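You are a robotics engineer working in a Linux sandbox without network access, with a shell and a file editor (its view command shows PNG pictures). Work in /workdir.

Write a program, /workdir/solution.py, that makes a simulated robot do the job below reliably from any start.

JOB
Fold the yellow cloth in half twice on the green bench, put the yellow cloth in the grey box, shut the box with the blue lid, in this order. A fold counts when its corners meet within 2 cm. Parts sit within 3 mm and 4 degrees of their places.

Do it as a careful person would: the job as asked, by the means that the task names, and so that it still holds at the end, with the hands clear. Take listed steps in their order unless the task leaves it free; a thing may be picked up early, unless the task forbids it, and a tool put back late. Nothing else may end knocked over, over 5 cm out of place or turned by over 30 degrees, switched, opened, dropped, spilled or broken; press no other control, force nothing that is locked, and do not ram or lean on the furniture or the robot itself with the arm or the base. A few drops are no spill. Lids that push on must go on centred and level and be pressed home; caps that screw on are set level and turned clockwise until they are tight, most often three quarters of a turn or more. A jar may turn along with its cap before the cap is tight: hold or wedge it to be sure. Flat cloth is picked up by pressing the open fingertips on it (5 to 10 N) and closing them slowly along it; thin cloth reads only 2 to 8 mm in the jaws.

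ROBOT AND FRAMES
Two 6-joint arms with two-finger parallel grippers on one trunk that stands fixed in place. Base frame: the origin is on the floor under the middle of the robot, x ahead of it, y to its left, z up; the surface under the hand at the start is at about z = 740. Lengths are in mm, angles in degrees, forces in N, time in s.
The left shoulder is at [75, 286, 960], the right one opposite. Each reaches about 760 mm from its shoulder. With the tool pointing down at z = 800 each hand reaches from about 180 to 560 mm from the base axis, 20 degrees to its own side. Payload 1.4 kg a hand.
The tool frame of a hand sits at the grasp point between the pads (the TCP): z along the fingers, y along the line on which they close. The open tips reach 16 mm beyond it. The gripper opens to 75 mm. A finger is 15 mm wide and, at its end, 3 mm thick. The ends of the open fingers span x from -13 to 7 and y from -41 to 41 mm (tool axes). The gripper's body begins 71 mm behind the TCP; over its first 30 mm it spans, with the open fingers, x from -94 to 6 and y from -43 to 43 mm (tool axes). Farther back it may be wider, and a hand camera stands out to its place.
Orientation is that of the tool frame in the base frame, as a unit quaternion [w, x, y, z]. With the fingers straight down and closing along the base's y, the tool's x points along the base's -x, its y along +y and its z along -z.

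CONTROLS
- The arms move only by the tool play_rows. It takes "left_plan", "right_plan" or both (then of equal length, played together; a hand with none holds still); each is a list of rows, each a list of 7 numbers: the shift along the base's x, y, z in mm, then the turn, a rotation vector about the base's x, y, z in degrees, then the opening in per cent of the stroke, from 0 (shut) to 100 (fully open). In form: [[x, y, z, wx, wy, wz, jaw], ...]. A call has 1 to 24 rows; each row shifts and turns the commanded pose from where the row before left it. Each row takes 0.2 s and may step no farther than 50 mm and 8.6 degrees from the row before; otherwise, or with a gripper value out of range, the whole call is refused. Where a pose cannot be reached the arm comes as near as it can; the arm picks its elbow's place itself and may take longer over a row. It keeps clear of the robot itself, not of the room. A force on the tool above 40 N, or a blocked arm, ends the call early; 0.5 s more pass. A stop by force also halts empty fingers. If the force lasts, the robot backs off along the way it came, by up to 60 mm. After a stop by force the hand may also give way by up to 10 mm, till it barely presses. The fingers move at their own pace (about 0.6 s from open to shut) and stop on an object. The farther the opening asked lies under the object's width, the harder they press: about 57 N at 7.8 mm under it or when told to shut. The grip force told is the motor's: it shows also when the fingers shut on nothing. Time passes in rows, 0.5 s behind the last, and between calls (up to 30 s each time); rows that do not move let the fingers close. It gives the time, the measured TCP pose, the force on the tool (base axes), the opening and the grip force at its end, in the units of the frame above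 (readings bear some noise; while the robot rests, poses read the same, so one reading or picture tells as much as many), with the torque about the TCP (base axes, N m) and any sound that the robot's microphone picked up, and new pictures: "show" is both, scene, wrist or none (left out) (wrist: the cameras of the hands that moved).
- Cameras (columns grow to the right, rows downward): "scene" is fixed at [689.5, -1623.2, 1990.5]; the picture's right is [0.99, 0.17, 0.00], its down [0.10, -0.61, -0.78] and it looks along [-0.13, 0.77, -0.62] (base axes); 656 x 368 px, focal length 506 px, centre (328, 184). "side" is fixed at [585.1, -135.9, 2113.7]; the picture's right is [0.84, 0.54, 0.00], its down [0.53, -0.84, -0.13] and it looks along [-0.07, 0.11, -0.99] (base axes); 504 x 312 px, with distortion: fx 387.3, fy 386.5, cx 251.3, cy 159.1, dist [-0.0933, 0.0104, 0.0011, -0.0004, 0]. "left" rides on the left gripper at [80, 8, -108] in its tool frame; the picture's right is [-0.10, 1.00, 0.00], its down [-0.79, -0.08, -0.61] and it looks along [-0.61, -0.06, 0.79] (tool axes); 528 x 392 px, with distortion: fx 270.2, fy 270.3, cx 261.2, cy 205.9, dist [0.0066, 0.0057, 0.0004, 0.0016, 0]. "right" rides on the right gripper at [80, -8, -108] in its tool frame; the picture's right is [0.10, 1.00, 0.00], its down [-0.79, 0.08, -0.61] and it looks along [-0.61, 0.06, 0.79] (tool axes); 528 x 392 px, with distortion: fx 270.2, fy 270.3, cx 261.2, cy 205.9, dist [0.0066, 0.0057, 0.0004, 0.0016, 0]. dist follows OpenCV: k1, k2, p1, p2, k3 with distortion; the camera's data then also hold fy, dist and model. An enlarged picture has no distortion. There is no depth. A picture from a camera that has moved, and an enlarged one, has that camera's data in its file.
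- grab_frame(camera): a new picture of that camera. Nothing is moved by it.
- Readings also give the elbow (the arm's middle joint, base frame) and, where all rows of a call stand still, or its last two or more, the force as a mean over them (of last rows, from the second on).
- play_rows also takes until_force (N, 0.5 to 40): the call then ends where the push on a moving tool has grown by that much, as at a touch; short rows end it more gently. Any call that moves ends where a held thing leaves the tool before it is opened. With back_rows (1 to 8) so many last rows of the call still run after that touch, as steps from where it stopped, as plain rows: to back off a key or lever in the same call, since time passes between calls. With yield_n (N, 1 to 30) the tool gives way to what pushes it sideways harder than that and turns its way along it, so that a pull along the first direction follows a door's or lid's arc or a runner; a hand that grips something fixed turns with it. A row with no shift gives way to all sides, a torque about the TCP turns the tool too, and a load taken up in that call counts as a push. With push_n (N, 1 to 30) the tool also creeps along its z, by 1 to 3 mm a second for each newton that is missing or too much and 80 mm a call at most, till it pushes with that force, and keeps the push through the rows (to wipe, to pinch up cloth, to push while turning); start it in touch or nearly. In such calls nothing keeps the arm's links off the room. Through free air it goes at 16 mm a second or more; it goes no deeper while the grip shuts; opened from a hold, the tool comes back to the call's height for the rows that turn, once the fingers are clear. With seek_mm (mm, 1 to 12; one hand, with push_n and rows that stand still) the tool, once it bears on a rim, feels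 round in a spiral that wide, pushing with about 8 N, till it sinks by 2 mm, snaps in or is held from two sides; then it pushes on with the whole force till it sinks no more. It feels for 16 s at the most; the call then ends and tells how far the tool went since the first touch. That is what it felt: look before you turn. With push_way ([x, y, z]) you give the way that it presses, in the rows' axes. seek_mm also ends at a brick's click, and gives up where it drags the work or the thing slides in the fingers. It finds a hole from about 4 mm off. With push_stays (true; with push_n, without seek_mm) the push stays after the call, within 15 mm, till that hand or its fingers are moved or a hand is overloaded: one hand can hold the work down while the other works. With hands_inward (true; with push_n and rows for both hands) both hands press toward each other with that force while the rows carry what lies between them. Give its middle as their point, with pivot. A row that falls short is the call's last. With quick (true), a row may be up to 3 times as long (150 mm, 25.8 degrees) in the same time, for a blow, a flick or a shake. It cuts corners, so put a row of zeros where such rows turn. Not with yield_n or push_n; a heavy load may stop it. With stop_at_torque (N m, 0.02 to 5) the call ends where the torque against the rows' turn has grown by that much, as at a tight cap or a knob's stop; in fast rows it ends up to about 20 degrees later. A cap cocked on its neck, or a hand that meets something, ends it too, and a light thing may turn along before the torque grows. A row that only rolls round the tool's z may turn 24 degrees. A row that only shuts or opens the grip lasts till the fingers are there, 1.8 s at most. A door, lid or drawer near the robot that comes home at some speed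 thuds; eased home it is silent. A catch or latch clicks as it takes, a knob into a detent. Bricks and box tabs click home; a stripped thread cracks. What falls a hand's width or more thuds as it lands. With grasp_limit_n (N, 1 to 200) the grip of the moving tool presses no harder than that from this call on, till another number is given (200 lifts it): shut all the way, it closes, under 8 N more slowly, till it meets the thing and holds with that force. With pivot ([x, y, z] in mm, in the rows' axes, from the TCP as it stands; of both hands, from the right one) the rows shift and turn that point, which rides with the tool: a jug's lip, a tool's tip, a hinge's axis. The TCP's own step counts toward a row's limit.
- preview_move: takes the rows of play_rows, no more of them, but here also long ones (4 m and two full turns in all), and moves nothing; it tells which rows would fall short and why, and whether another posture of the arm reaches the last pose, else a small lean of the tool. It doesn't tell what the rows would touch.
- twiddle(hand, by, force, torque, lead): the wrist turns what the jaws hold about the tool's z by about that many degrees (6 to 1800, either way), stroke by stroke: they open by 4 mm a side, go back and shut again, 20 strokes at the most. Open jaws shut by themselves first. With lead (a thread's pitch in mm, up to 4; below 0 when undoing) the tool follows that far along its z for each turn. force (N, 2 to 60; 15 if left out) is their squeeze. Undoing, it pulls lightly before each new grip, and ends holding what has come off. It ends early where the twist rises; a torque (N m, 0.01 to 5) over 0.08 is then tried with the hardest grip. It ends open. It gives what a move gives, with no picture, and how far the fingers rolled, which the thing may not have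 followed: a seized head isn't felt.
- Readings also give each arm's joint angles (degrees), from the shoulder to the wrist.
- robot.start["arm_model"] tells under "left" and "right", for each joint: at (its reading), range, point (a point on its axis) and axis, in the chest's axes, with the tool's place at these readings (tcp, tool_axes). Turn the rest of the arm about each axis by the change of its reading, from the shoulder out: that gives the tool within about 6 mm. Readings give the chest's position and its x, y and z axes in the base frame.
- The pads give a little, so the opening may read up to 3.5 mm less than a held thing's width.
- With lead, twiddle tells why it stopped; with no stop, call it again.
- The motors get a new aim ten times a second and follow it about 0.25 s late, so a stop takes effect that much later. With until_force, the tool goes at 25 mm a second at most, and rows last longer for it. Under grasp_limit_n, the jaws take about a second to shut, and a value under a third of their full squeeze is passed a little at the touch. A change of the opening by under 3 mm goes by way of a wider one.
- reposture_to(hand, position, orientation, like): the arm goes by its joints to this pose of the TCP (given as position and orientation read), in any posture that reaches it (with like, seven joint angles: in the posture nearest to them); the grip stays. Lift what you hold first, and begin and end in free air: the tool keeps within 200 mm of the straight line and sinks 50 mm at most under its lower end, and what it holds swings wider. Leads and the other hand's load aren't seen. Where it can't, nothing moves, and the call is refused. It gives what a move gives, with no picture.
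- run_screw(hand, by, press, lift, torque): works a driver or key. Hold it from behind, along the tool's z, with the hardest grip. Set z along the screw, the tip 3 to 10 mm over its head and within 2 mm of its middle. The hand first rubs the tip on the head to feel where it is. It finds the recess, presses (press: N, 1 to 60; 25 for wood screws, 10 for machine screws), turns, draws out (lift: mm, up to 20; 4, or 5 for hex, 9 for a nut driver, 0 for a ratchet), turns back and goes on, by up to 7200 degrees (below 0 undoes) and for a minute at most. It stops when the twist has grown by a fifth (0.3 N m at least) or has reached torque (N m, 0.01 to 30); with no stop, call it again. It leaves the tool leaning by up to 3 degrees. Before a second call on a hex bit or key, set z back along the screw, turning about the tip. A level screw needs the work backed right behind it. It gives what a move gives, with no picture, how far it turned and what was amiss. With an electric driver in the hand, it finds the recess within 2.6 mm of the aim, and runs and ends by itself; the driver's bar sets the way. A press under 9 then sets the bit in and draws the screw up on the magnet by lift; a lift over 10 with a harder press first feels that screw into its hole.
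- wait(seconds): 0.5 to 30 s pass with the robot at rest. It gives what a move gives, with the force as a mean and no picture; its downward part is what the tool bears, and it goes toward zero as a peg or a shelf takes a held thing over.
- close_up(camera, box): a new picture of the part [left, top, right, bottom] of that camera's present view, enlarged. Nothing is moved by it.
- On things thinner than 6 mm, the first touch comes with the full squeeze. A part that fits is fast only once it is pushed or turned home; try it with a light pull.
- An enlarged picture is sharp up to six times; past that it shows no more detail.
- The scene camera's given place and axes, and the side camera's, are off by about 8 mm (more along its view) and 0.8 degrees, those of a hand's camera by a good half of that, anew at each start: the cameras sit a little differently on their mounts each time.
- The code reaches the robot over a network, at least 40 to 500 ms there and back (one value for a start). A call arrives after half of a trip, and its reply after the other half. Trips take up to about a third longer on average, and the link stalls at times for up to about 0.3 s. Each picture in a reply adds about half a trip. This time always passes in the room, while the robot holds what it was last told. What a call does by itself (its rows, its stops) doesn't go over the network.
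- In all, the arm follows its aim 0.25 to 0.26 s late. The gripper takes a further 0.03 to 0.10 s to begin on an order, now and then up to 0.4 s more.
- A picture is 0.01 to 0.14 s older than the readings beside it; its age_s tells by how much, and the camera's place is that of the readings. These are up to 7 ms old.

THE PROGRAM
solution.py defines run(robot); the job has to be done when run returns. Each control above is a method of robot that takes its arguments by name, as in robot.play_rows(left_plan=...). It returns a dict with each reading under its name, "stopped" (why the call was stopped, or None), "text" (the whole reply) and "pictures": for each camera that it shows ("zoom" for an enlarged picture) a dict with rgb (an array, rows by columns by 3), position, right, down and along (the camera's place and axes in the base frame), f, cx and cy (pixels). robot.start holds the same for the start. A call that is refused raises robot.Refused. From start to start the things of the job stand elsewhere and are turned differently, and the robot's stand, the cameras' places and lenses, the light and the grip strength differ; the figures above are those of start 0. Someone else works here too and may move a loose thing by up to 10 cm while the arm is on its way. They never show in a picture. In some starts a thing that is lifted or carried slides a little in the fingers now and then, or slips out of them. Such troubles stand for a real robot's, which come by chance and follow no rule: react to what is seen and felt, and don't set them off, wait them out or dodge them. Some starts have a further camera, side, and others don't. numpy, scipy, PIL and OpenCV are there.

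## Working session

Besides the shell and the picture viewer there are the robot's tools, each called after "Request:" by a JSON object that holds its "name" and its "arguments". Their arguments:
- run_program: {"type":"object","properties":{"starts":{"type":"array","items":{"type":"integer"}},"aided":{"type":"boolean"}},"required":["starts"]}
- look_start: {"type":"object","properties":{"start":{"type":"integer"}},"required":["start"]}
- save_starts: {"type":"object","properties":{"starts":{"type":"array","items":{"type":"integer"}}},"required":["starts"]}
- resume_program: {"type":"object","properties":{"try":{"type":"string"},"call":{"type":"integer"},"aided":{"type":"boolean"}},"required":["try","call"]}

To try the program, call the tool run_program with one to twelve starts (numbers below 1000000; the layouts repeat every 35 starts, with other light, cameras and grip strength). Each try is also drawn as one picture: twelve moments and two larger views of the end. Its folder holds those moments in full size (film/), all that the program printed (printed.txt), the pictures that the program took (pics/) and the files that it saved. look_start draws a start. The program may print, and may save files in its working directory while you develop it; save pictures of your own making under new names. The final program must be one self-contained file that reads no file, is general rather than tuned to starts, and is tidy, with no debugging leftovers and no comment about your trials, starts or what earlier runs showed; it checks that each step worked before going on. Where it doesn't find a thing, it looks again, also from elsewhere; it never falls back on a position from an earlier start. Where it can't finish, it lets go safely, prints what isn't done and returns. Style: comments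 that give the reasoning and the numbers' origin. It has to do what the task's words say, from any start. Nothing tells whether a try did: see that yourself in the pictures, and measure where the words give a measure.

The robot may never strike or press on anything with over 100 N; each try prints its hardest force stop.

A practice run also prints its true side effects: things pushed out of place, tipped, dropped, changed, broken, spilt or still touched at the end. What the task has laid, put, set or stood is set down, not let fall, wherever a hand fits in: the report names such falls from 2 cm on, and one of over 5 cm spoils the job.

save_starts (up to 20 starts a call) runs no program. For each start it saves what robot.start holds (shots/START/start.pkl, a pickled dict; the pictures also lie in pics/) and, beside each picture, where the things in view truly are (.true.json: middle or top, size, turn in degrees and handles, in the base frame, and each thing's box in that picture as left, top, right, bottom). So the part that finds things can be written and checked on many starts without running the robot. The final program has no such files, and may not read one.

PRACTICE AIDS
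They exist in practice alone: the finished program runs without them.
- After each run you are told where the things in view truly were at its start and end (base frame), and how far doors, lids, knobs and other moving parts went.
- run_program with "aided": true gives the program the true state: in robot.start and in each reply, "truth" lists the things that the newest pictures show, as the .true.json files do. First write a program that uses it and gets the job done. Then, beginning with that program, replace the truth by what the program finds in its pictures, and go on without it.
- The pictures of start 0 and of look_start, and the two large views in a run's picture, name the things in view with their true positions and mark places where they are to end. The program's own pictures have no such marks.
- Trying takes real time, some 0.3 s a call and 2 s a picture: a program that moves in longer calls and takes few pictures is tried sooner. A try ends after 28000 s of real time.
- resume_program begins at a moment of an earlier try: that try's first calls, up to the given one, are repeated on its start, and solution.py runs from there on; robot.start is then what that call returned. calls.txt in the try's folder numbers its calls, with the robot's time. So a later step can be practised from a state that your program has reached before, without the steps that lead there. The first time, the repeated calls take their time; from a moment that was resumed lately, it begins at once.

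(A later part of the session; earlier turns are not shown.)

```bash
cd /workdir && cat src/b_job.py
```

```text
# (forward, outward, distance, yaw, tilt, ahead)
SURVEY = [(0, 120, 380, -10, 0, 18), (0, 60, 330, -95, 0, 20), (60, 130, 260, 45, -10, 15),
          (40, 90, 230, -25, 20, 31), (-90, 160, 260, -50, 0, 15)]
SEARCH = [(400, 150), (600, 150), (400, 400), (600, 400)]
DRAG = 30.0

Fold = namedtuple("Fold", "opening inset pull lean thickness")
FIRST = Fold(40.0, 5.0, 8.0, 20.0, 1.5)
SECOND = Fold(50.0, 6.0, 4.0, 50.0, 10.0)


def view_from(rig, goals):
    goals = {arm: goal for arm, goal in goals.items() if goal is not None}
    if goals:
        rig.travel(goals, STROKE)
    return [rig.look(arm) for arm in goals]


def search(rig, finder):
    """Looks all over the bench till the finder gives something."""
    views = rig.look_fixed()
    for x, y in SEARCH:
        found = finder(views)
        if found is not None:
            return found
        views += view_from(rig, {arm: viewpoint(arm, np.array([x, arm.side * y, rig.bench]), 400, 0) for arm in rig.arms})
    return finder(views)


def survey(rig):
    for _ in range(3):
        corners = search(rig, lambda views: find_cloth(views, rig.bench))
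        if corners is None:
            raise Trouble("the cloth is not to be seen")
        views = []
        for forward, outward, distance, yaw, tilt, ahead in SURVEY:
            views += view_from(rig, {arm: viewpoint(arm, corners.mean(axis=0) + [forward, arm.side * outward, 0],
                                                    distance, arm.side * yaw, tilt, ahead) for arm in rig.arms})
        corners = find_cloth(views, rig.bench)
        if corners is None:
            continue
        sheet, agreed = calibrate(rig.arms, views, corners, rig.bench)
        if agreed:
            rig.bench = sheet.middle[2]
            for view in views:
                view.place, view.axes = view.arm.camera(view.angles)
            rig.chart(views)
            rig.places = {"cloth": sheet.middle}
            for slab in (BOX, LID):
                pose = spot_slab(views, slab, rig.bench + slab.top)
                rig.places[slab.name] = None if pose is None else pose[0]
            return sheet
        for arm in rig.arms:
            arm.errors = ERROR_MEAN.copy()
    raise Trouble("the pictures of the cloth do not agree")


def inspect(rig, thickness):
    for _ in range(3):
        middle = rig.places["cloth"]
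        views = view_from(rig, {arm: viewpoint(arm, middle + [0, arm.side * 90, 0], 350, -65 * arm.side, ahead=19) for arm in rig.arms})
        rig.chart(views)
        sheet = trace_sheet(views, rig.bench, thickness)
        if sheet is None:
            corners = search(rig, lambda views: find_cloth(views, rig.bench))
            if corners is None:
                break
            rig.places["cloth"] = corners.mean(axis=0)
            continue
        rig.places["cloth"] = sheet.middle
        note("inspect", np.round(sheet.corners[:, :2]).tolist(), sheet.lengths); draw(rig, views, sheet, "inspect")  #D
        if np.linalg.norm(sheet.middle - middle) < 50:
            return sheet
    raise Trouble("the cloth is not to be seen")


def pair(rig, middle, angle, span, tilts, lean=0.0):
    across = heading(angle + 90)
    return {arm: (middle + arm.side * span / 2 * across, turn(-lean * across) @ hand_axes(angle - 90 * arm.side, tilt))
            for arm, tilt in zip(rig.arms, tilts)}


def fold_line(sheet, fold, loose):
    angle = 0.0 if fold is FIRST else wrap(bearing(sheet.edges[sheet.facing(loose)]), 180)
    left = sheet.facing(heading(angle + 90))
    edges = [left, (left + 2) % 4]
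    lead = edges if fold is FIRST else [sheet.facing(loose)]
    across = unit(sum(sheet.normals[k] * (1 if k == left else -1) for k in lead))
    along = np.cross(across, UP)
    through = np.mean([sheet.corners[k] + sheet.edges[k] / 2 for k in lead], axis=0)
    ends = [sheet.on_edge(k, (through - sheet.corners[k]) @ along / (sheet.edges[k] @ along)) for k in edges]
    middle = (ends[0] + ends[1]) / 2
    return middle + along * ((through - middle) @ along) + UP, bearing(along), (ends[0] - ends[1]) @ across - 2 * fold.inset


def pinch_tilts(rig, fold, middle, angle, span, spare=0.0):
    if fold is FIRST:
        choices = [(15, 15), (24, 15), (15, 24), (24, 24)]
    else:
        choices = [(15, 30), (10, 35), (22, 24)] if angle < 0 else [(30, 15), (35, 10), (24, 22)]
    for tilts in choices:
        if all(arm.reaches(tip + 8 * UP + spare * unit((tip - arm.base) * [1, 1, 0]), rot, 4.0)
               for arm, (tip, rot) in pair(rig, middle, angle, span, tilts).items()):
            return np.array(tilts, float)
    return None


def laying(site, way, size, fold):
    """Places of the fold line and shares of the lean, from hanging free to lying with its middle at the site."""
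    drop = (size - fold.opening) / 2
    end = site + way * (drop - size / 4)
    return [(end - back * way + high * UP, share) for back, high, share in (
        (drop + DRAG + 10, drop + 15, 0.5), (drop + DRAG - 5, drop - 8, 0.6), (DRAG + 20, 30, 1), (DRAG, 20, 1), (0, 16, 1))]


def strip_site(rig, size):
    room, sites = rig.room(), []
    for angle in (-55, -45, -35, 35, 45, 55):
        ahead, across = heading(angle), heading(angle + 90)
        rim = np.array([a * ahead * size / 4 + b * across * size / 2 for a in (-1, 0, 1) for b in np.linspace(-1, 1, 7)])
        for x in range(340, 560, 10):
            for y in range(-140, 150, 10):
                site = np.array([x, y, rig.bench])
                margin = min(room(site + rim).min(), room(site + DRAG * ahead + rim).min() + 10)
                if margin > -30 and pinch_tilts(rig, SECOND, site, wrap(angle + 90, 180), size / 2, 12) is not None:
                    sites.append((2 * max(0, 20 - margin) + 0.5 * abs(abs(angle) - 45) + 0.1 * math.hypot(x - 420, y), angle, site))
    best = np.inf, None, None
    for cost, angle, site in sorted(sites, key=lambda choice: choice[0])[:60]:
        cost += max(arm.ease(*pose)[1] for place, share in laying(site, -heading(angle), size, FIRST)[::4]
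                    for arm, pose in pair(rig, place, angle, size, (15, 15), share * FIRST.lean).items())
        if cost < best[0]:
            best = cost, site, angle
    note("strip site", best)  #D
    if best[1] is None:
        raise Trouble("there is no room to lay the cloth")
    return best[1:]


def packet_site(rig, size):
    room, box = rig.room(), rig.places["box"]
    rim = np.array([[a, b, 0] for a in (-1, 0, 1, 1.4) for b in (-1, 0, 1)]) * size / 4
    clear = -30 if box is None else max(-30, box[1] + BOX.half + 230)
    sites = [np.array([x, y, rig.bench]) for x in range(380, 520, 10) for y in range(-120, 110, 10)]
    return min(sites, key=lambda site: 3 * max(0, 25 - room(site + rim).min()) + math.hypot(site[0] - 440, site[1] - clear)), 0.0


def draw_near(rig, sheet, fold, loose):
    """Pulls the cloth by its near edge to where both hands reach the fold line."""
    room, (middle, angle, span) = rig.room(), fold_line(sheet, fold, loose)
    rim = np.array([sheet.on_edge(k, share) for k in range(4) for share in np.linspace(0, 1, 7)])
    shifts = [np.array([x, y, 0.0]) for x in range(-250, 10, 10) for y in range(-150, 160, 10)]
    shifts.sort(key=lambda shift: math.hypot(shift[0], 2 * shift[1]) + 5 * max(0, 15 - room(rim + shift).min()))
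    shift = next((shift for shift in shifts if pinch_tilts(rig, fold, middle + shift, angle, span, 20) is not None), None)
    if shift is None:
        raise Trouble("the cloth cannot be brought within reach")
    note("draw near", shift)  #D
    near = sheet.facing(-AHEAD)
    poses = {arm: (sheet.on_edge(near, 0.5 - 0.37 * arm.side) - 15 * sheet.normals[near] + UP, hand_axes(0, 25)) for arm in rig.arms}
    rig.travel(raised(poses, 80), 25)
    rig.move([raised(poses, 7)], 70)
    rig.press(poses, 5)
    rig.follow({arm: [arm.order(tip + t * shift, rot, -5 * UP) for t in np.linspace(0.2, 1, 5)] for arm, (tip, rot) in poses.items()}, 50)
    poses = shifted(poses, shift)
    rig.move([poses, raised(poses, 80)], 70)
    rig.places["cloth"] = sheet.middle + shift


def lies_still(views, sheet):
    points = np.array([sheet.on_edge(k, share) - 9 * sheet.normals[k] + 2 * UP for k in range(4) for share in np.linspace(0.1, 0.9, 9)])
    return sum(view.at(view.green, view.pixels(points)).sum() for view in views) < 3


def extent(view, start, way):
    """How far the cloth reaches from a point along a way, or None where its end is hidden."""
    steps = np.arange(40, 200, 1.0)
    pixels = view.pixels(start + np.outer(steps, way))
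    yellow, green = view.at(view.yellow, pixels), view.at(view.green, pixels)
    if not yellow.any():
        return None
    last = np.nonzero(yellow)[0].max()
    return steps[last] if green[last:last + 12].any() else None


def pinch(rig, sheet, grips, opening, force):
    arms = list(grips)
    rig.move([raised(grips, 60), shifted(grips, 7 * UP)], 80, opening)
    rig.settle(shifted(grips, 7 * UP))
    if not lies_still([rig.look(arm) for arm in arms], sheet):
        raise Trouble("the cloth has been moved")
    rig.press(grips, force)
    show(rig, "press", arms, grips)  #D
    rig.hold(arms, list(np.linspace(opening, 0, 2 + int(opening / 6))[1:]) + [0, 0])
    show(rig, "shut", arms, grips)  #D
    if min(arm.width for arm in arms) < EMPTY:
        unpinch(rig, grips, opening, force)
        raise Trouble("the fingers shut on nothing")


def unpinch(rig, grips, opening, force):
    rig.press(grips, force)
    rig.hold(list(grips), list(np.linspace(0, opening + 8, 8)[1:]) + [opening + 8])
    rig.move([grips, raised(grips, 60)], 70)


def carry(rig, stations, speed):
    rig.move([eased(poses) for poses in stations], speed)
    show(rig, "carry", list(stations[0]), stations[-1])  #D
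    if min(arm.width for arm in stations[0]) < EMPTY:
        raise Trouble("the cloth slipped out of the fingers")


def release(rig, poses):
    rig.hold(list(poses), [5, 10, 16, 16])
    back = {arm: (tip - 35 * rot[:, 2], rot) for arm, (tip, rot) in eased(poses).items()}
    rig.move([eased(back), raised(back, 70)], 70)


def fold_cloth(rig, sheet, fold, loose, size):
    """Lifts the cloth by both ends of the fold line and lays it down doubled; gives the way its loose ends point."""
    middle, angle, span = fold_line(sheet, fold, loose)
    tilts = pinch_tilts(rig, fold, middle, angle, span, 4)
    if tilts is None:
        draw_near(rig, sheet, fold, loose)
        return None
    site, final = strip_site(rig, size) if fold is FIRST else packet_site(rig, size)
    rig.travel(raised(pair(rig, middle, angle, span + 30, tilts), 100), fold.opening)
    views = [rig.look(arm) for arm in rig.arms]
    if not lies_still(views, sheet):
        raise Trouble("the cloth has been moved")
    sheet = trace_sheet(views, rig.bench, fold.thickness, sheet.corners)
    middle, angle, span = fold_line(sheet, fold, loose)
    note("fold", np.round(sheet.corners[:, :2]).tolist(), sheet.lengths, middle, angle, span, tilts, site, final)  #D
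    grips = pair(rig, middle, angle, span, tilts)
    pinch(rig, sheet, grips, fold.opening, 7.0)
    for arm in rig.arms:
        view = rig.look(arm)
        start = arm.tip() * [1, 1, 0] + UP * (rig.bench + 2) - 14 * arm.side * heading(angle + 90)
        note("extent", arm.name, [extent(view, start, sign * heading(angle)) for sign in (1, -1)]); keep(view.rgb, "shut")  #D
        arm.trim = np.zeros(6)
    rig.move([grips], 80)
    stations = laying(site, -heading(final), size, fold)
    top, last = stations[0][0][2] - middle[2], np.full(2, tilts.mean())
    carry(rig, [pair(rig, middle + high * UP, angle, span + fold.pull, tilts) for high in (15, 60, 100, top)], 70)
    for arm in rig.arms: snap(rig, arm, "lift")  #D
    start = middle + top * UP
    carry(rig, [pair(rig, start + t * (stations[0][0] - start) + 35 * math.sin(math.pi * t) ** 0.5 * UP, angle + t * (final - angle),
                     span + fold.pull, tilts + t * (last - tilts), t * fold.lean / 2) for t in (0.15, 0.5, 0.85, 1.0)], 90)
    rig.places["cloth"] = site
    path = [pair(rig, place, final, span + fold.pull, last, share * fold.lean) for place, share in stations[1:]]
    carry(rig, path, 50)
    release(rig, path[-1])
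    return heading(final)


def shape(sheet, size):
    short, long = np.sort([sheet.lengths[::2].mean(), sheet.lengths[1::2].mean()]) / size
    if short > 0.92:
        return 0
    if 0.42 < short < 0.56 and long > 0.92:
        return 1
    if 0.42 < short and long < 0.57:
        return 2
    return None


def locate(rig, slab, arm, height=None):
    """The box or lid as one hand's camera sees it from above."""
    height = rig.bench + slab.top if height is None else height
    for _ in range(4):
        place = rig.places[slab.name]
        if place is None:
            pose = search(rig, lambda views: spot_slab(views, slab, height))
            if pose is None:
                break
            place = pose[0]
        views = view_from(rig, {arm: viewpoint(arm, place, 310, 0, -10, 21)})
        for view in views: keep(view.rgb, "locate")  #D
        pose = spot_slab(views, slab, height) if views else None
        rig.places[slab.name] = None if pose is None else pose[0]
        if pose is not None and np.linalg.norm(pose[0] - place) < 40:
            pose, sides = trace_slab(views, slab, pose, [10, 10, 1.5, 0.2, 0.2, 5])
            if sides >= 3:
                rig.chart(views)
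                rig.places[slab.name] = pose[0]
                return pose
    raise Trouble(f"the {slab.name} is not to be seen")


def pack(rig, packet, loose, size):
    arm, opening, bite, tilt = rig.right, 50.0, 40.0, 10.0
    rig.travel({rig.left: rig.home(rig.left)})
    box = locate(rig, BOX, arm)

    def scoop(sheet):
        spine = sheet.facing(-loose)
        inward = unit(sheet.normals[(spine + 2) % 4] - sheet.normals[spine])
        tip = sheet.on_edge(spine) + inward * (bite - opening / 2)
        along = np.cross(UP, inward)
        return tip + along * ((sheet.middle - tip) @ along) + 3 * UP, bearing(inward)

    tip, angle = scoop(packet)
    rig.travel(raised({arm: (tip - 60 * heading(angle + 90), hand_axes(angle + 90, -10))}, 120), opening)
    views = [rig.look(arm)]
    if not lies_still(views, packet):
        raise Trouble("the cloth has been moved")
    draw(rig, views, packet, "pack")  #D
    pinch(rig, packet, {arm: (tip, hand_axes(angle + 90, tilt))}, opening, 6.0)
    snap(rig, arm, "scoop")  #D
    arm.trim = np.zeros(6)

    def held(place, yaw, lean):
        return {arm: (place, turn(-lean * heading(yaw + 90)) @ hand_axes(yaw + 90, tilt))}

    rig.move([held(tip, angle, 0)], 80)
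    carry(rig, [held(tip + forward * heading(angle) + high * UP, angle, lean)
                for forward, high, lean in ((15, 50, 0), (60, 150, 10), (60, 200, 10))], 70)
    snap(rig, arm, "hang")  #D
    yaw = wrap(bearing(box[1][:, 0]), 90)
    floor = box[0] - UP * (BOX.depth - 4)
    path = [held(floor + forward * heading(yaw) + high * UP, yaw, lean)
            for forward, high, lean in ((120, 200, 20), (120, 150, 20), (60, 140, 25), (0, 90, 25), (-30, 35, 25), (-48, 14, 20))]
    carry(rig, path[:1], 110)
    snap(rig, arm, "over")  #D
    carry(rig, path[1:], 50)
    rig.hold([arm], [5, 10, 14, 14])
    rig.move([raised(path[-1], 25), raised(path[-1], 100)], 60)
    return box


def knob_grip(lid, yaw, tilt):
    rot = turn(np.degrees(np.cross(UP, lid[1][:, 2]))) @ hand_axes(yaw, tilt)
    return lid[0] + 14.5 * lid[1][:, 2] + rot @ (TIP - [-1, 0, 7]), rot


def carried(grip, lid, goal):
    """The hand pose that brings the lid, held with this grip, to the goal."""
    change = goal[1] @ lid[1].T
    return goal[0] + change @ (grip[0] - lid[0]), change @ grip[1]


def plan_lid(arm, lid, goal, aligned):
    best = np.inf, None, None
    own = wrap(bearing(lid[1][:, 0]), 90)
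    for yaw in (own + np.arange(-90, 91, 90) if aligned else np.arange(-90, 91, 15)):
        for tilt in range(5, 45, 5):
            grip = knob_grip(lid, yaw, tilt)
            for quarter in range(4):
                end = goal[0], turn(UP * 90 * quarter) @ goal[1]
                twist = abs(wrap(bearing(end[1][:, 0]) - bearing(lid[1][:, 0])))
                cost = tilt + 0.1 * twist + 0.1 * abs(yaw)
                poses = grip, carried(grip, lid, end)
                if cost < best[0] and all(arm.reaches(tip + UP * high, rot, 8.0) for tip, rot in poses for high in (0, 65)):
                    best = cost, (yaw, tilt), end
    return best[1:]


def take_lid(rig, arm, lid, yaw, tilt):
    grip = {arm: knob_grip(lid, yaw, tilt)}
    rig.travel(raised(grip, 90), 55)
    rig.move([shifted(grip, 35 * UP)], 70)
    lid, sides = trace_slab([rig.look(arm)], LID, lid, [5, 5, 1, 0.3, 0.3, 3])
    if sides < 2:
        raise Trouble("the lid has been moved")
    grip = {arm: knob_grip(lid, yaw, tilt)}
    rig.move([shifted(grip, 3 * UP)], 50)
    rig.settle(grip, 1.5)
    rig.hold([arm], [40, 30, 20, 10, 10])
    show(rig, "knob", [arm], grip)  #D
    if not 15 < arm.width < 35:
        raise Trouble("the fingers missed the knob")
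    in_hand = (arm.tip(), arm.pose()[1]), lid
    arm.trim = np.zeros(6)
    rig.move([shifted(grip, 20 * UP)], 40)
    return lid_in_hand(rig, arm, in_hand)


def lid_in_hand(rig, arm, in_hand):
    """Where the held lid is now; gives the hand's pose and the lid's."""
    if not 15 < arm.width < 35:
        raise Trouble("the lid slipped out of the fingers")
    hand = arm.tip(), arm.pose()[1]
    view = rig.look(arm)
    keep(view.rgb, "held"); note("expect", carried(in_hand[1], in_hand[0], hand)[0])  #D
    lid, sides = trace_slab([view], LID, carried(in_hand[1], in_hand[0], hand), [3, 3, 1.5, 1, 1, 3])
    return hand, lid


def drop_lid(rig, arm):
    rig.hold([arm], [28, 34, 42, 50, 50])
    arm.trim = np.zeros(6)
    hand = {arm: (arm.tip(), arm.pose()[1])}
    rig.move([raised(hand, 40), raised(hand, 90)], 70)


def relay(rig, lid):
    arm, room = rig.left, rig.room()
    rim = np.array([[a, b, 0] for a in (-1, 0, 1) for b in (-1, 0, 1)]) * LID.half
    sites = [np.array([x, y, rig.bench + LID.top]) for x in range(340, 500, 10) for y in range(-80, 90, 10)]
    site = min(sites, key=lambda site: 3 * max(0, 25 - room(site + rim).min()) + math.hypot(site[0] - 400, site[1]))
    grip, goal = plan_lid(arm, lid, (site, np.eye(3)), False)
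    note("relay", site, grip)  #D
    if grip is None:
        raise Trouble("the lid is out of reach")
    hand, lid = take_lid(rig, arm, lid, *grip)
    over = goal[0] + 18 * UP, goal[1]
    rig.move([{arm: carried(hand, lid, between(lid, over, t))} for t in (0.25, 0.5, 0.75, 1)], 100)
    rig.places["lid"] = site
    hand, lid = lid_in_hand(rig, arm, (hand, lid))
    poses = {arm: carried(hand, lid, goal)}
    rig.move([shifted(poses, 3 * UP)], 40)
    rig.press(poses, 3)
    show(rig, "set", [arm], poses)  #D
    rig.move([poses], 40)
    drop_lid(rig, arm)


def put_on(rig, lid, box, grip, goal):
    arm = rig.right
    hand, lid = take_lid(rig, arm, lid, *grip)
    over = goal[0] + 16 * UP, goal[1]
    high = np.r_[lid[0][:2], max(lid[0][2], over[0][2])], lid[1]
    rig.move([{arm: carried(hand, lid, high)}], 60)
    underside(rig, high[0])  #D
    rig.move([{arm: carried(hand, lid, between(high, over, t))} for t in (0.25, 0.5, 0.75, 1)], 100)
    hand, lid = lid_in_hand(rig, arm, (hand, lid))
    poses = {arm: carried(hand, lid, goal)}
    rig.move([shifted(poses, 10 * UP)], 30)
    rig.settle(shifted(poses, 10 * UP), 0.7)
    truth(rig, "above")  #D
    rig.press(poses, 5)
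    show(rig, "seat", [arm], poses); truth(rig, "seat")  #D
    rig.move([poses], 40)
    drop_lid(rig, arm)
    rig.places["lid"] = goal[0]


def shut(rig):
    rig.travel({rig.right: rig.home(rig.right)})
    relay(rig, locate(rig, LID, rig.left))
    rig.travel({rig.left: rig.home(rig.left)})
    box = locate(rig, BOX, rig.right)
    lid = locate(rig, LID, rig.right)
    grip, goal = plan_lid(rig.right, lid, (box[0] + UP * LID.depth, box[1]), True)
    note("put on", grip)  #D
    put_on(rig, lid, box, grip, goal)
    locate(rig, LID, rig.right, goal[0][2])


def let_go(rig):
    for arm in rig.arms:
        arm.trim = np.zeros(6)
    rig.hold(rig.arms, [10, 20, 30])
    rig.move([raised({arm: (arm.tip(), arm.pose()[1]) for arm in rig.arms}, 80)], 70)


def run(robot):
    rig = Rig(robot)
    begin(rig)  #D
    sheet = survey(rig)
    size, loose = sheet.lengths.mean(), AHEAD
    for _ in range(7):
        try:
            folds = shape(sheet, size)
            note("== state", folds, rig.reply["time_s"]); checkpoint(rig, f"s{folds}", sheet=(sheet.corners, sheet.bows), loose=loose, size=size); corner_views(rig, sheet, folds, loose)  #D
            if folds is None:
                print("not done")
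                return
            if folds == 2:
                pack(rig, sheet, loose, size)
                break
            pointing = fold_cloth(rig, sheet, (FIRST, SECOND)[folds], loose, size)
            loose = loose if pointing is None else pointing
        except Trouble as trouble:
            note("TROUBLE", trouble)  #D
            let_go(rig)
        sheet = inspect(rig, 10.0)
    box_view(rig); checkpoint(rig, "in")  #D
    shut(rig)
    rig.travel({arm: rig.home(arm) for arm in rig.arms})
    truth(rig, "end")  #D
```

```bash
cd /workdir && cat src/dbg.py && cat dev/b.sh dev/res.sh dev/mont.py dev/lay.py
```

```text
import pickle, builtins, time
np.set_printoptions(precision=1,suppress=True,linewidth=220,legacy='1.25')
_LOG=open('log.txt','w'); _N=[0]; _T={}
def note(*a): builtins.print(*[round(float(x),2) if isinstance(x,(float,np.floating)) else x for x in a],file=_LOG,flush=True)
def keep(rgb,tag):
    _N[0]+=1; cv2.imwrite(f'z{_N[0]:02d}_{tag}.png',rgb[...,::-1])
def snap(rig,arm,tag):
    v=rig.look(arm); keep(v.rgb,tag+'_'+arm.name[0]); return v
def show(rig,tag,arms=None,goal=None):
    for a in arms or rig.arms:
        g=''
        if goal: G=goal[a]; g=('err',a.tip()-G[0],turn_vector(a.pose()[1]@G[1].T))
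        note(tag,a.name[0],rig.reply['time_s'],a.tip(),*g,'F',a.force,'w',a.width)
def zoom(rig,cam,P,mm,tag=''):
    p=rig.start0['pictures'][cam]
    c=View(p).pixels(P)[0]; r=mm*p['f']/np.linalg.norm(np.array(P)-p['position']); h,w=p['rgb'].shape[:2]
    rr=rig.robot.close_up(camera=cam,box=[int(max(0,c[0]-r)),int(max(0,c[1]-r*.7)),int(min(w,c[0]+r)),int(min(h,c[1]+r*.7))])
    keep(rr['pictures']['zoom']['rgb'],tag)
def truth(rig,tag):
    r=rig.robot.grab_frame(camera='right')
    for t in r.get('truth',[]):
        if t['name'] in('blue lid','grey box'): note('  truth',tag,t['name'],t['centre'],t['yaw'],t['tilt'],t['foot_top_z'])
class Counter:
    def __init__(s,robot): s._r=robot; s.n=0; s.t=0
    def __getattr__(s,k):
        v=getattr(s._r,k)
        if callable(v) and k!='Refused':
            def f(**kw):
                s.n+=1; r=v(**kw); s.t=r.get('time_s',s.t)
                for t in r.get('truth',[]):
                    if 'centre' in t:
                        o=_T.get(t['name'])
                        if o is None or np.linalg.norm(np.array(o)-t['centre'])>(1.5 if t['name']=='grey box' else 8):
                            note('  [moved]',s.n,s.t,t['name'],t['centre'],t.get('yaw','')); _T[t['name']]=t['centre']
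                snd=[l for l in r.get('text','').split('\n') if 'sound' in l or 'heard' in l]
                if snd: note('  [sound]',s.n,s.t,snd)
                return r
            return f
        return v
def begin(rig):
    rig.start0=rig.robot.start; rig.robot=Counter(rig.robot); note('cameras',rig.fixed)
def checkpoint(rig,name,**kw):
    rig.hold(rig.arms[:1],[rig.arms[0].jaw])
    st={k:v for k,v in rig.start0.items()}; st['pictures']={c:{k:(v if k!='rgb' else np.zeros_like(v)) for k,v in p.items()} for c,p in st['pictures'].items()}
    pickle.dump(dict(start=st,arms=[(a.errors,a.command,a.jaw) for a in rig.arms],bench=rig.bench,free=rig.free,places=rig.places,n=rig.robot.n,kw=kw),open(f'{name}_{rig.robot.n}.ck','wb'))
    note('CHECKPOINT',name,'call',rig.robot.n)
def resume(robot):
    import base64,zlib,types
    d=pickle.loads(zlib.decompress(base64.b64decode(CK)))
    rig=Rig(types.SimpleNamespace(start=d['start'])); rig.robot=Counter(robot); rig.robot.n=d['n']; rig.bench=d['bench']; rig.reply=robot.start
    rig.start0=d['start']; rig.free=d['free']; rig.places=d['places']
    for a,(e,c,j) in zip(rig.arms,d['arms']): a.errors,a.command,a.jaw=e,c,j; a.read(robot.start)
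    return rig,d['kw']
def draw(rig,views,sheet,tag,marks=(),size=220):
    c=sheet.middle; g=np.stack(np.meshgrid(np.arange(size,-size,-1.),np.arange(size,-size,-1.),2.0,indexing='ij'),-1)[:,:,0]+c
    for v in views:
        px=v.pixels(g).reshape(2*size,2*size,2).astype(np.float32)
        im=cv2.remap(v.rgb,px[...,0],px[...,1],cv2.INTER_CUBIC)
        P=lambda p:(int(size-(p[1]-c[1])),int(size-(p[0]-c[0])))
        for k in range(4):
            for t in np.linspace(0,1,21): cv2.circle(im,P(sheet.on_edge(k,t)),1,(255,0,0),-1)
        for m in marks: cv2.circle(im,P(m),3,(0,0,255),-1)
        keep(im,tag+'_'+(v.arm.name[0] if v.arm else 'f'))
def closeup(rig,arm,P,tag,z=3,half=45):
    v=View(rig.start0['pictures'][arm.name],arm); c=v.pixels(P)[0]
    r=half*1.5*v.focal/np.linalg.norm(P-v.place)
    box=[int(max(0,c[0]-r)),int(max(0,c[1]-r)),int(min(528,c[0]+r)),int(min(392,c[1]+r))]
    if box[2]-box[0]<20 or box[3]-box[1]<20: return
    pic=rig.robot.close_up(camera=arm.name,box=box)['pictures']['zoom']; w=View(pic,arm)
    ax=np.arange(half,-half,-.2); g=np.stack(np.meshgrid(ax,ax,z,indexing='ij'),-1)[:,:,0]+P
    px=w.pixels(g).reshape(len(ax),len(ax),2).astype(np.float32); im=cv2.remap(w.rgb,px[...,0],px[...,1],cv2.INTER_CUBIC)
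    im[25::50,::6]=255; im[::6,25::50]=255; keep(im,tag)
def corner_views(rig,sheet,folds,loose):
    if not folds: return
    k=sheet.facing(loose)
    for P in (sheet.corners[k],sheet.corners[(k+1)%4]):
        closeup(rig,rig.left if P[1]>sheet.middle[1] else rig.right,P,f'corner{folds}')
def box_view(rig):
    a=rig.right; B=rig.places['box']
    rig.travel({a:viewpoint(a,B+[30,0,0],290,0,-10,19)},75); snap(rig,a,'inbox')
    for s in (-1,1): closeup(rig,a,B+[65,s*65,-41],'cornerbox')
def underside(rig,P):
    pass
cd /workdir
if [ -n "$1" ]; then python3 -c "
import base64,zlib,sys
print('CK=',base64.b64encode(zlib.compress(open('$1','rb').read())))" > dev/_ck.py; cat src/a_base.py src/b_job.py src/dbg.py dev/_ck.py $2 > solution.py
else cat src/a_base.py src/b_job.py src/dbg.py > solution.py; fi
python3 -m py_compile solution.py; python3 -m pyflakes solution.py 2>/dev/null | grep -v "multiple\|unused"; date
cd /workdir; date; d=$(ls -dt runs/*_start$1 | head -1); cat $d/log.txt; python3 dev/mont.py ${2:-6} ${3:-320} $d/z*.png
import sys,cv2,numpy as np,os
def mont(files,out,cols=3,w=528):
    ims=[]
    for f in files:
        im=cv2.imread(f) if isinstance(f,str) else f
        h=int(round(im.shape[0]*w/im.shape[1]))
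        im=cv2.resize(im,(w,h),interpolation=cv2.INTER_AREA if w<im.shape[1] else cv2.INTER_CUBIC)
        if isinstance(f,str): cv2.putText(im,os.path.basename(f)[:-4],(5,16),0,0.55,(0,0,255),2)
        ims.append(im)
    rows=[]
    for r in range(0,len(ims),cols):
        rr=ims[r:r+cols]; H=max(i.shape[0] for i in rr)
        rr=[np.pad(i,((0,H-i.shape[0]),(0,0),(0,0))) for i in rr]
        row=np.hstack(rr); rows.append(np.pad(row,((0,0),(0,cols*w-row.shape[1]),(0,0))))
    cv2.imwrite(out,np.vstack(rows))
if __name__=='__main__':
    mont(sys.argv[3:],'/workdir/dev/m.png',int(sys.argv[1]),int(sys.argv[2]))
import json,glob,pickle,numpy as np
def layout(n):
    T={}
    for f in glob.glob(f'/workdir/shots/{n}/pics/*.true.json'):
        for t in json.load(open(f))['things']: T[t['name']]=t
    return T
def start(n): return pickle.load(open(f'/workdir/shots/{n}/start.pkl','rb'))
if __name__=='__main__':
    for n in range(35):
        T=layout(n); c=np.array(T['yellow cloth']['corners']); e=c[1]-c[0]
        print(n,'edge',T['green bench']['top'][0]-359,'cloth',T['yellow cloth']['centre'][:2],round((np.degrees(np.arctan2(e[1],e[0]))+45)%90-45),'box',T['grey box']['centre'][:2],'lid',T['blue lid']['centre'][:2],(T['blue lid']['yaw']+45)%90-45, start(n)['chest position'])
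```

```bash
cd /workdir && sed -n 368,398p src/a_base.py && bash dev/b.sh
```

```text
    near = np.abs(outline_miss(points, corners[:, :2], np.zeros((4, EDGE_TERMS)))[0]) < 45
    points, weights = points[near], weights[near]

    def miss(x):
        return outline_miss(points, x[:8].reshape(4, 2), x[8:].reshape(4, -1))[0] * weights

    x = fit([(miss, np.arange(8 + 4 * EDGE_TERMS))], np.r_[corners[:, :2].ravel(), np.zeros(4 * EDGE_TERMS)],
            np.r_[np.full(8, 10.0), np.tile(4.0 / (1 + np.arange(EDGE_TERMS)), 4)], [20, 10, 6, 4, 3, 3])
    sheet = Sheet(np.c_[x[:8].reshape(4, 2), np.full(4, bench)], x[8:].reshape(4, -1))
    sheet.points = points
    return sheet


def calibrate(arms, views, corners, bench, bench_sigma=3.0):
    shape = 9 + 4 * EDGE_TERMS
    mean = [np.r_[corners[:, :2].ravel(), bench, np.zeros(4 * EDGE_TERMS)]]
    sigma = [np.r_[np.full(8, 50.0), bench_sigma, np.tile(10.0 / (1 + np.arange(EDGE_TERMS)), 4)]]
    own, blocks, edges = {}, [], []
    for arm in arms:
        own[arm] = sum(map(len, mean)) + np.arange(len(ERROR_MEAN))
        mean.append(ERROR_MEAN)
        sigma.append(ERROR_SIGMA)

    def edge_block(view, rays, moments):
        cameras = {}

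        def miss(x):
            key = x[shape:].tobytes()
            if key not in cameras:
                cameras[key] = view.arm.camera(view.angles, x[shape:-6], moments, x[-6:])
            place, axes = cameras[key]
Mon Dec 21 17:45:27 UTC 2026
```

Request:
{"name": "run_program", "arguments": {"starts": [1,7,27,0], "aided": true}}

```text
start 1: the program ran to its end; ended at 199 s after 155 calls; force stops 0; side effects: none; picture: runs/017_start1/film.png
truly, at the start (base frame, mm): yellow cloth middle [479.0, -72.0, 741.0]; green bench top [599.0, -50.0, 740.0], turned -90.0 degrees; box top [450.0, -370.0, 744.0], turned -90.0 degrees; blue lid middle [436.0, 246.0, 758.0], turned 1.0 degrees; grey box middle [450.0, -370.0, 762.0], turned -90.0 degrees
truly, at the end (base frame, mm): yellow cloth middle [427.0, -36.0, 742.0]; green bench top [599.0, -50.0, 740.0], turned -90.0 degrees; box top [450.0, -370.0, 744.0], turned -90.0 degrees; blue lid middle [449.0, -371.0, 795.0], turned 0.0 degrees; grey box middle [450.0, -370.0, 762.0], turned -90.0 degrees

start 7: the program crashed; ended at 311 s after 156 calls; force stops 0; side effects: none; picture: runs/017_start7/film.png
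truly, at the start (base frame, mm): yellow cloth middle [515.0, -38.0, 741.0]; green bench top [649.0, -50.0, 740.0], turned -90.0 degrees; box top [500.0, -370.0, 744.0], turned -90.0 degrees; blue lid middle [479.0, 251.0, 758.0], turned -159.0 degrees; grey box middle [500.0, -370.0, 762.0], turned -90.0 degrees
truly, at the end (base frame, mm): yellow cloth middle [530.0, -346.0, 765.0]; green bench top [649.0, -50.0, 740.0], turned -90.0 degrees; box top [500.0, -370.0, 744.0], turned -90.0 degrees; blue lid middle [396.0, -153.0, 758.0], turned 179.0 degrees; grey box middle [500.0, -370.0, 762.0], turned -90.0 degrees
Traceback (most recent call last):
  File "solution.py", line 1111, in run
    shut(rig)
    ~~~~^^^^^
  File "solution.py", line 1078, in shut
    put_on(rig, lid, box, grip, goal)
    ~~~~~~^^^^^^^^^^^^^^^^^^^^^^^^^^^
  File "solution.py", line 1058, in put_on
    hand, lid = lid_in_hand(rig, arm, (hand, lid))
                ~~~~~~~~~~~^^^^^^^^^^^^^^^^^^^^^^^
  File "solution.py", line 1013, in lid_in_hand
    raise Trouble("the lid slipped out of the fingers")
<run_path>.Trouble: the lid slipped out of the fingers

start 27: the program crashed; ended at 136 s after 91 calls; force stops 0; side effects: gc cloth is still touched; picture: runs/017_start27/film.png
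truly, at the start (base frame, mm): yellow cloth middle [583.0, 47.0, 741.0]; green bench top [699.0, 50.0, 740.0], turned -90.0 degrees; box top [550.0, -270.0, 744.0], turned -90.0 degrees; blue lid middle [559.0, 362.0, 758.0], turned 145.0 degrees; grey box middle [550.0, -270.0, 762.0], turned -90.0 degrees
truly, at the end (base frame, mm): yellow cloth middle [421.0, 6.0, 749.0]; green bench top [699.0, 50.0, 740.0], turned -90.0 degrees; box top [547.0, -278.0, 744.0], turned -87.0 degrees; blue lid middle [559.0, 362.0, 758.0], turned 145.0 degrees; grey box middle [547.0, -278.0, 762.0], turned -87.0 degrees
Traceback (most recent call last):
  File "solution.py", line 1104, in run
    pointing = fold_cloth(rig, sheet, (FIRST, SECOND)[folds], loose, size)
  File "solution.py", line 856, in fold_cloth
    draw_near(rig, sheet, fold, loose)
    ~~~~~~~~~^^^^^^^^^^^^^^^^^^^^^^^^^
  File "solution.py", line 797, in draw_near
    rig.move([poses, raised(poses, 80)], 70)
    ~~~~~~~~^^^^^^^^^^^^^^^^^^^^^^^^^^^^^^^^
  File "solution.py", line 566, in move
    raise Trouble("a move was cut short")
<run_path>.Trouble: a move was cut short

During handling of the above exception, another exception occurred:

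Traceback (most recent call last):
  File "solution.py", line 1108, in run
    let_go(rig)
    ~~~~~~^^^^^
  File "solution.py", line 1086, in let_go
    rig.move([raised({arm: (arm.tip(), arm.pose()[1]) for arm in rig.arms}, 80)], 70)
    ~~~~~~~~^^^^^^^^^^^^^^^^^^^^^^^^^^^^^^^^^^^^^^^^^^^^^^^^^^^^^^^^^^^^^^^^^^^^^^^^^
  File "solution.py", line 566, in move
    raise Trouble("a move was cut short")
<run_path>.Trouble: a move was cut short

start 0: the program ran to its end; ended at 116 s after 68 calls; force stops 0; side effects: none; picture: runs/017_start0/film.png
truly, at the start (base frame, mm): yellow cloth middle [379.0, -26.0, 741.0]; green bench top [549.0, 0.0, 740.0], turned -90.0 degrees; box top [400.0, -320.0, 744.0], turned -90.0 degrees; blue lid middle [392.0, 344.0, 758.0], turned -119.0 degrees; grey box middle [400.0, -320.0, 762.0], turned -90.0 degrees
truly, at the end (base frame, mm): yellow cloth middle [436.0, 57.0, 750.0]; green bench top [549.0, 0.0, 740.0], turned -90.0 degrees; box top [400.0, -320.0, 744.0], turned -90.0 degrees; blue lid middle [392.0, 344.0, 758.0], turned -119.0 degrees; grey box middle [400.0, -320.0, 762.0], turned -90.0 degrees
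not done
```

```bash
cd /workdir && bash dev/res.sh 1 6 320
```

```text
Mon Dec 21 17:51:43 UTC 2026
cameras ['scene', 'side']
  [moved] 1 0 yellow cloth [479.0, -72.0, 741.0] 
  [moved] 1 0 blue lid [436.0, 246.0, 758.0] 1.0
  [moved] 1 0 grey box [450.0, -370.0, 762.0] -90.0
calibrate 739.4 [0.12, 0.12, 0.14, 0.14, 0.12, 0.11, 0.13, 0.11, 0.12, 0.14] 0.73 10
spot box 0.69 (array([ 448. , -368. ,  784.4]), 0.0)
spot lid 0.85 (array([436. , 244. , 748.4]), 0.0)
== state 0 16.8
CHECKPOINT s0 call 18
strip site (23.0, array([420. , -50. , 739.4]), 45)
fold [[320.0, -214.0], [619.0, -233.0], [632.0, 73.0], [332.0, 89.0]] [300.1 306.8 300.9 303.6] [475.6 -76.2 740.4] -3.42 296.47 [15. 15.] [420.  -50.  739.4] 45
settled l 36.1 [483.8  72.1 746.7] err [-0.7  0.4 -0.8] [0.  0.1 0.4] F [-1.9  0.7  0.9] w 39.9
settled r 36.1 [ 467.  -224.2  747. ] err [ 0.2 -0.  -0.4] [-0.  -0.3  0. ] F [ 0.3 -1.3 -0.1] w 40.1
press l 38.4 [483.1  71.8 740.3] err [-1.3  0.1 -0.1] [0.3 0.5 0.4] F [ 1.2 -0.2  8.4] w 39.9
press r 38.4 [ 465.6 -224.7  740.3] err [-1.2 -0.5 -0.1] [-0.4  0.1 -0.1] F [-0.2  0.1  9.5] w 40.1
shut l 46.7 [479.7  71.9 739.8] err [-4.7  0.2 -0.6] [0.4 1.  0.5] F [-0.6  0.5  8.2] w 2.0
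shut r 46.7 [ 473.7 -223.9  740.9] err [7.  0.3 0.5] [-0.3 -1.6  0.1] F [-0.1 -0.3  8.6] w 1.9
extent left [130.0, 128.0]
extent right [130.0, 133.0]
  [moved] 32 51.6 yellow cloth [477.0, -73.0, 818.0] 
carry l 51.6 [485.   72.5 881.9] err [ 0.4 -3.2 -3.9] [-0.2  0.1 -0.1] F [ 7.1 -4.4  0.9] w 2.0
carry r 51.6 [ 467.6 -227.6  882.3] err [ 1.1  0.6 -3.5] [-0.2  0.   0.2] F [-0.8  0.4 -1.7] w 1.9
  [moved] 35 55.5 yellow cloth [503.0, 34.0, 825.0] 
carry l 55.5 [397.9 136.7 884.9] err [ 3.7 -2.7 -0.9] [-0.5 -0.1 -0.5] F [ 1.9 -1.2  0.1] w 1.9
carry r 55.5 [602.6 -76.9 887.8] err [-6.9 -1.1  2.1] [  6.1 -12.1  -6.1] F [-3.6 -1.2  0.1] w 1.8
  [moved] 36 60.8 yellow cloth [427.0, -35.0, 744.0] 
STOPPED 60.8  ["left hand out of reach, approached as far as the arm can: row 23 (row 23: the arm would meet the robot's body; short by 5.0 mm and 0.0 degrees)"] [1.9, 1.8]
TROUBLE a move was cut short
inspect [[479.0, -201.0], [584.0, -93.0], [368.0, 125.0], [273.0, 16.0]] [150.7 306.5 145.1 298.7]
== state 1 67.0
CHECKPOINT s1 call 42
draw near [-30.  10.   0.]
STOPPED 70.6  ['right hand out of reach, approached as far as the arm can: row 4 (row 4: the arm would meet the other arm; short by 23.0 mm and 6.0 degrees)'] [25.1, 25.1]
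STOPPED 71.7  ['right hand out of reach, approached as far as the arm can: row 2 (row 2: the arm would meet the other arm; short by 14.0 mm and 3.0 degrees)'] [25.1, 25.1]
TROUBLE a move was cut short
inspect [[480.0, -201.0], [586.0, -93.0], [369.0, 126.0], [273.0, 19.0]] [151.2 309.4 143.8 302.7]
== state 1 77.3
CHECKPOINT s1 call 52
draw near [-30.  10.   0.]
STOPPED 81.1  ['right hand out of reach, approached as far as the arm can: row 3 (row 3: the arm would meet the other arm; short by 16.0 mm and 5.0 degrees)'] [24.9, 25.0]
STOPPED 82.2  ['right hand out of reach, approached as far as the arm can: row 2 (row 2: the arm would meet the other arm; short by 12.0 mm and 3.0 degrees)'] [24.9, 25.0]
TROUBLE a move was cut short
inspect [[480.0, -202.0], [585.0, -93.0], [369.0, 126.0], [273.0, 18.0]] [151.1 308.  144.  302.6]
== state 1 87.3
CHECKPOINT s1 call 62
draw near [-30.  10.   0.]
STOPPED 90.9  ['right hand out of reach, approached as far as the arm can: row 3 (row 3: the arm would meet the other arm; short by 13.0 mm and 4.0 degrees)'] [24.9, 24.9]
STOPPED 92.0  ['right hand out of reach, approached as far as the arm can: row 2 (row 2: the arm would meet the other arm; short by 13.0 mm and 3.0 degrees)'] [24.9, 24.9]
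TROUBLE a move was cut short
inspect [[479.0, -202.0], [584.0, -94.0], [368.0, 125.0], [273.0, 17.0]] [150.6 307.3 144.1 300.3]
== state 1 97.3
CHECKPOINT s1 call 72
draw near [-30.  10.   0.]
STOPPED 100.9  ['right hand out of reach, approached as far as the arm can: row 3 (row 3: the arm would meet the other arm; short by 20.0 mm and 6.0 degrees)'] [24.6, 25.2]
STOPPED 102.0  ['right hand out of reach, approached as far as the arm can: row 2 (row 2: the arm would meet the other arm; short by 12.0 mm and 3.0 degrees)'] [24.6, 25.2]
TROUBLE a move was cut short
inspect [[480.0, -202.0], [585.0, -95.0], [368.0, 124.0], [273.0, 17.0]] [149.9 308.4 142.9 301.2]
== state 1 106.9
CHECKPOINT s1 call 82
draw near [-30.  10.   0.]
STOPPED 110.5  ['right hand out of reach, approached as far as the arm can: row 3 (row 3: the arm would meet the other arm; short by 13.0 mm and 4.0 degrees)'] [24.8, 25.0]
STOPPED 111.5  ['right hand out of reach, approached as far as the arm can: row 2 (row 2: the arm would meet the other arm; short by 12.0 mm and 3.0 degrees)'] [24.8, 25.0]
TROUBLE a move was cut short
inspect [[479.0, -203.0], [584.0, -95.0], [368.0, 124.0], [272.0, 17.0]] [150.2 308.  143.6 301.8]
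== state 1 116.9
CHECKPOINT s1 call 92
draw near [-30.  10.   0.]
STOPPED 120.6  ['right hand out of reach, approached as far as the arm can: row 3 (row 3: the arm would meet the other arm; short by 13.0 mm and 4.0 degrees)'] [24.8, 25.2]
STOPPED 121.6  ['right hand out of reach, approached as far as the arm can: row 2 (row 2: the arm would meet the other arm; short by 13.0 mm and 3.0 degrees)'] [24.8, 25.2]
TROUBLE a move was cut short
inspect [[480.0, -202.0], [584.0, -95.0], [368.0, 124.0], [273.0, 19.0]] [149.8 307.9 142.6 302.7]
CHECKPOINT in call 106
spot lid 0.92 (array([440. , 248. , 748.4]), 0.0)
trace lid [437.3 247.1 748.8] [0.1 0.  1. ] [40 62 70 54] 226 0.07
relay [400.    0.  748.4] (0, 5)
trace lid [439.1 245.6 748. ] [ 0.1 -0.   1. ] [38 75  0 78] 191 0.04
settled l 144.0 [434.5 245.7 751. ] err [-0.4  0.1 -2.2] [ 0.2 -0.   0.1] F [-0.7 -0.2  0.3] w 54.4
knob l 145.8 [435.  246.4 751.4] err [ 0.1  0.8 -1.7] [0.2 0.1 0.1] F [-0.1 -0.1  0.1] w 27.0
  [moved] 117 147.5 blue lid [433.0, 247.0, 772.0] 1.0
expect [435.5 245.5 762.5]
trace lid [436.1 245.9 763.3] [0.2 0.7 1. ] [28 89  0 66] 193 0.03
  [moved] 119 151.2 blue lid [399.0, 4.0, 772.0] 0.0
expect [400.4   2.1 763.9]
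trace lid [400.2   1.9 763.9] [0.4 0.2 0.3] [28 85  0 37] 150 0.03
  [moved] 121 152.6 blue lid [401.0, 1.0, 762.0] 0.0
set l 153.9 [397.   -0.8 752.9] err [ 1.4 -1.4  2. ] [-0.1 -0.5  0.3] F [-0.8  3.5  4.8] w 27.0
spot box 0.79 (array([ 452. , -376. ,  784.4]), 0.0)
trace box [ 450.1 -376.1  783.4] [-0.2  0.2 -0.3] [40 59 15 58] 173 0.16
spot lid 0.67 (array([404. ,   4. , 748.4]), 0.0)
trace lid [400.6   2.4 753. ] [0.1 0.1 0.3] [29 50  7 30] 116 0.15
put on (0.33286935832579445, 5)
trace lid [401.3   2.6 752.8] [0.3 0.  0.3] [29 56  0 30] 115 0.07
settled r 173.6 [397.4   3.1 757.9] err [ 0.3  0.6 -0. ] [ 0.  -0.6 -0.1] F [-0.5 -0.5  0.8] w 55.0
knob r 175.8 [396.5   2.2 754.4] err [-0.6 -0.4 -3.5] [-0.2 -0.3  0.2] F [0.6 0.4 0.6] w 27.5
  [moved] 137 177.5 blue lid [399.0, 0.0, 775.0] 0.0
expect [398.5   1.  768.9]
trace lid [399.1   1.4 768.5] [-0.7  1.3 -0.1] [19 58  0 41] 118 0.04
  [moved] 139 179.2 blue lid [397.0, -1.0, 801.0] 0.0
  [moved] 140 183.8 blue lid [448.0, -372.0, 812.0] 0.0
expect [ 449.7 -375.5  803.4]
trace lid [ 450.1 -375.6  803.3] [-1.   0.3 -0.4] [28 58  0 81] 173 0.03
  [moved] 143 186.2 blue lid [447.0, -372.0, 803.0] 0.0
settled r 188.2 [ 444.3 -376.3  797.4] err [-0.   0.3 -1.1] [ 0.  -0.1 -0.1] F [-1.2  0.2 -1.2] w 27.4
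  truth above blue lid [448.0, -372.0, 804.0] 0.0 0 [786.0, 822.0]
  truth above grey box [450.0, -370.0, 762.0] -90.0 0 [740.0, 785.0]
seat r 189.8 [ 445.3 -375.6  789.8] err [1.  1.  1.3] [ 0.2 -0.4  0. ] F [-0.3  1.3  3.1] w 27.4
  truth seat blue lid [449.0, -371.0, 796.0] 0.0 0 [778.0, 814.0]
  truth seat grey box [450.0, -370.0, 762.0] -90.0 0 [740.0, 785.0]
  [moved] 150 193.5 blue lid [449.0, -371.0, 795.0] 0.0
spot lid 0.78 (array([ 456. , -376. ,  786.4]), 0.0)
trace lid [ 450.5 -375.1  787.5] [-0.2  0.   0.1] [43 57  1 56] 157 0.1
  truth end blue lid [449.0, -371.0, 795.0] 0.0 0 [778.0, 813.0]
  truth end grey box [450.0, -370.0, 762.0] -90.0 0 [740.0, 785.0]
```

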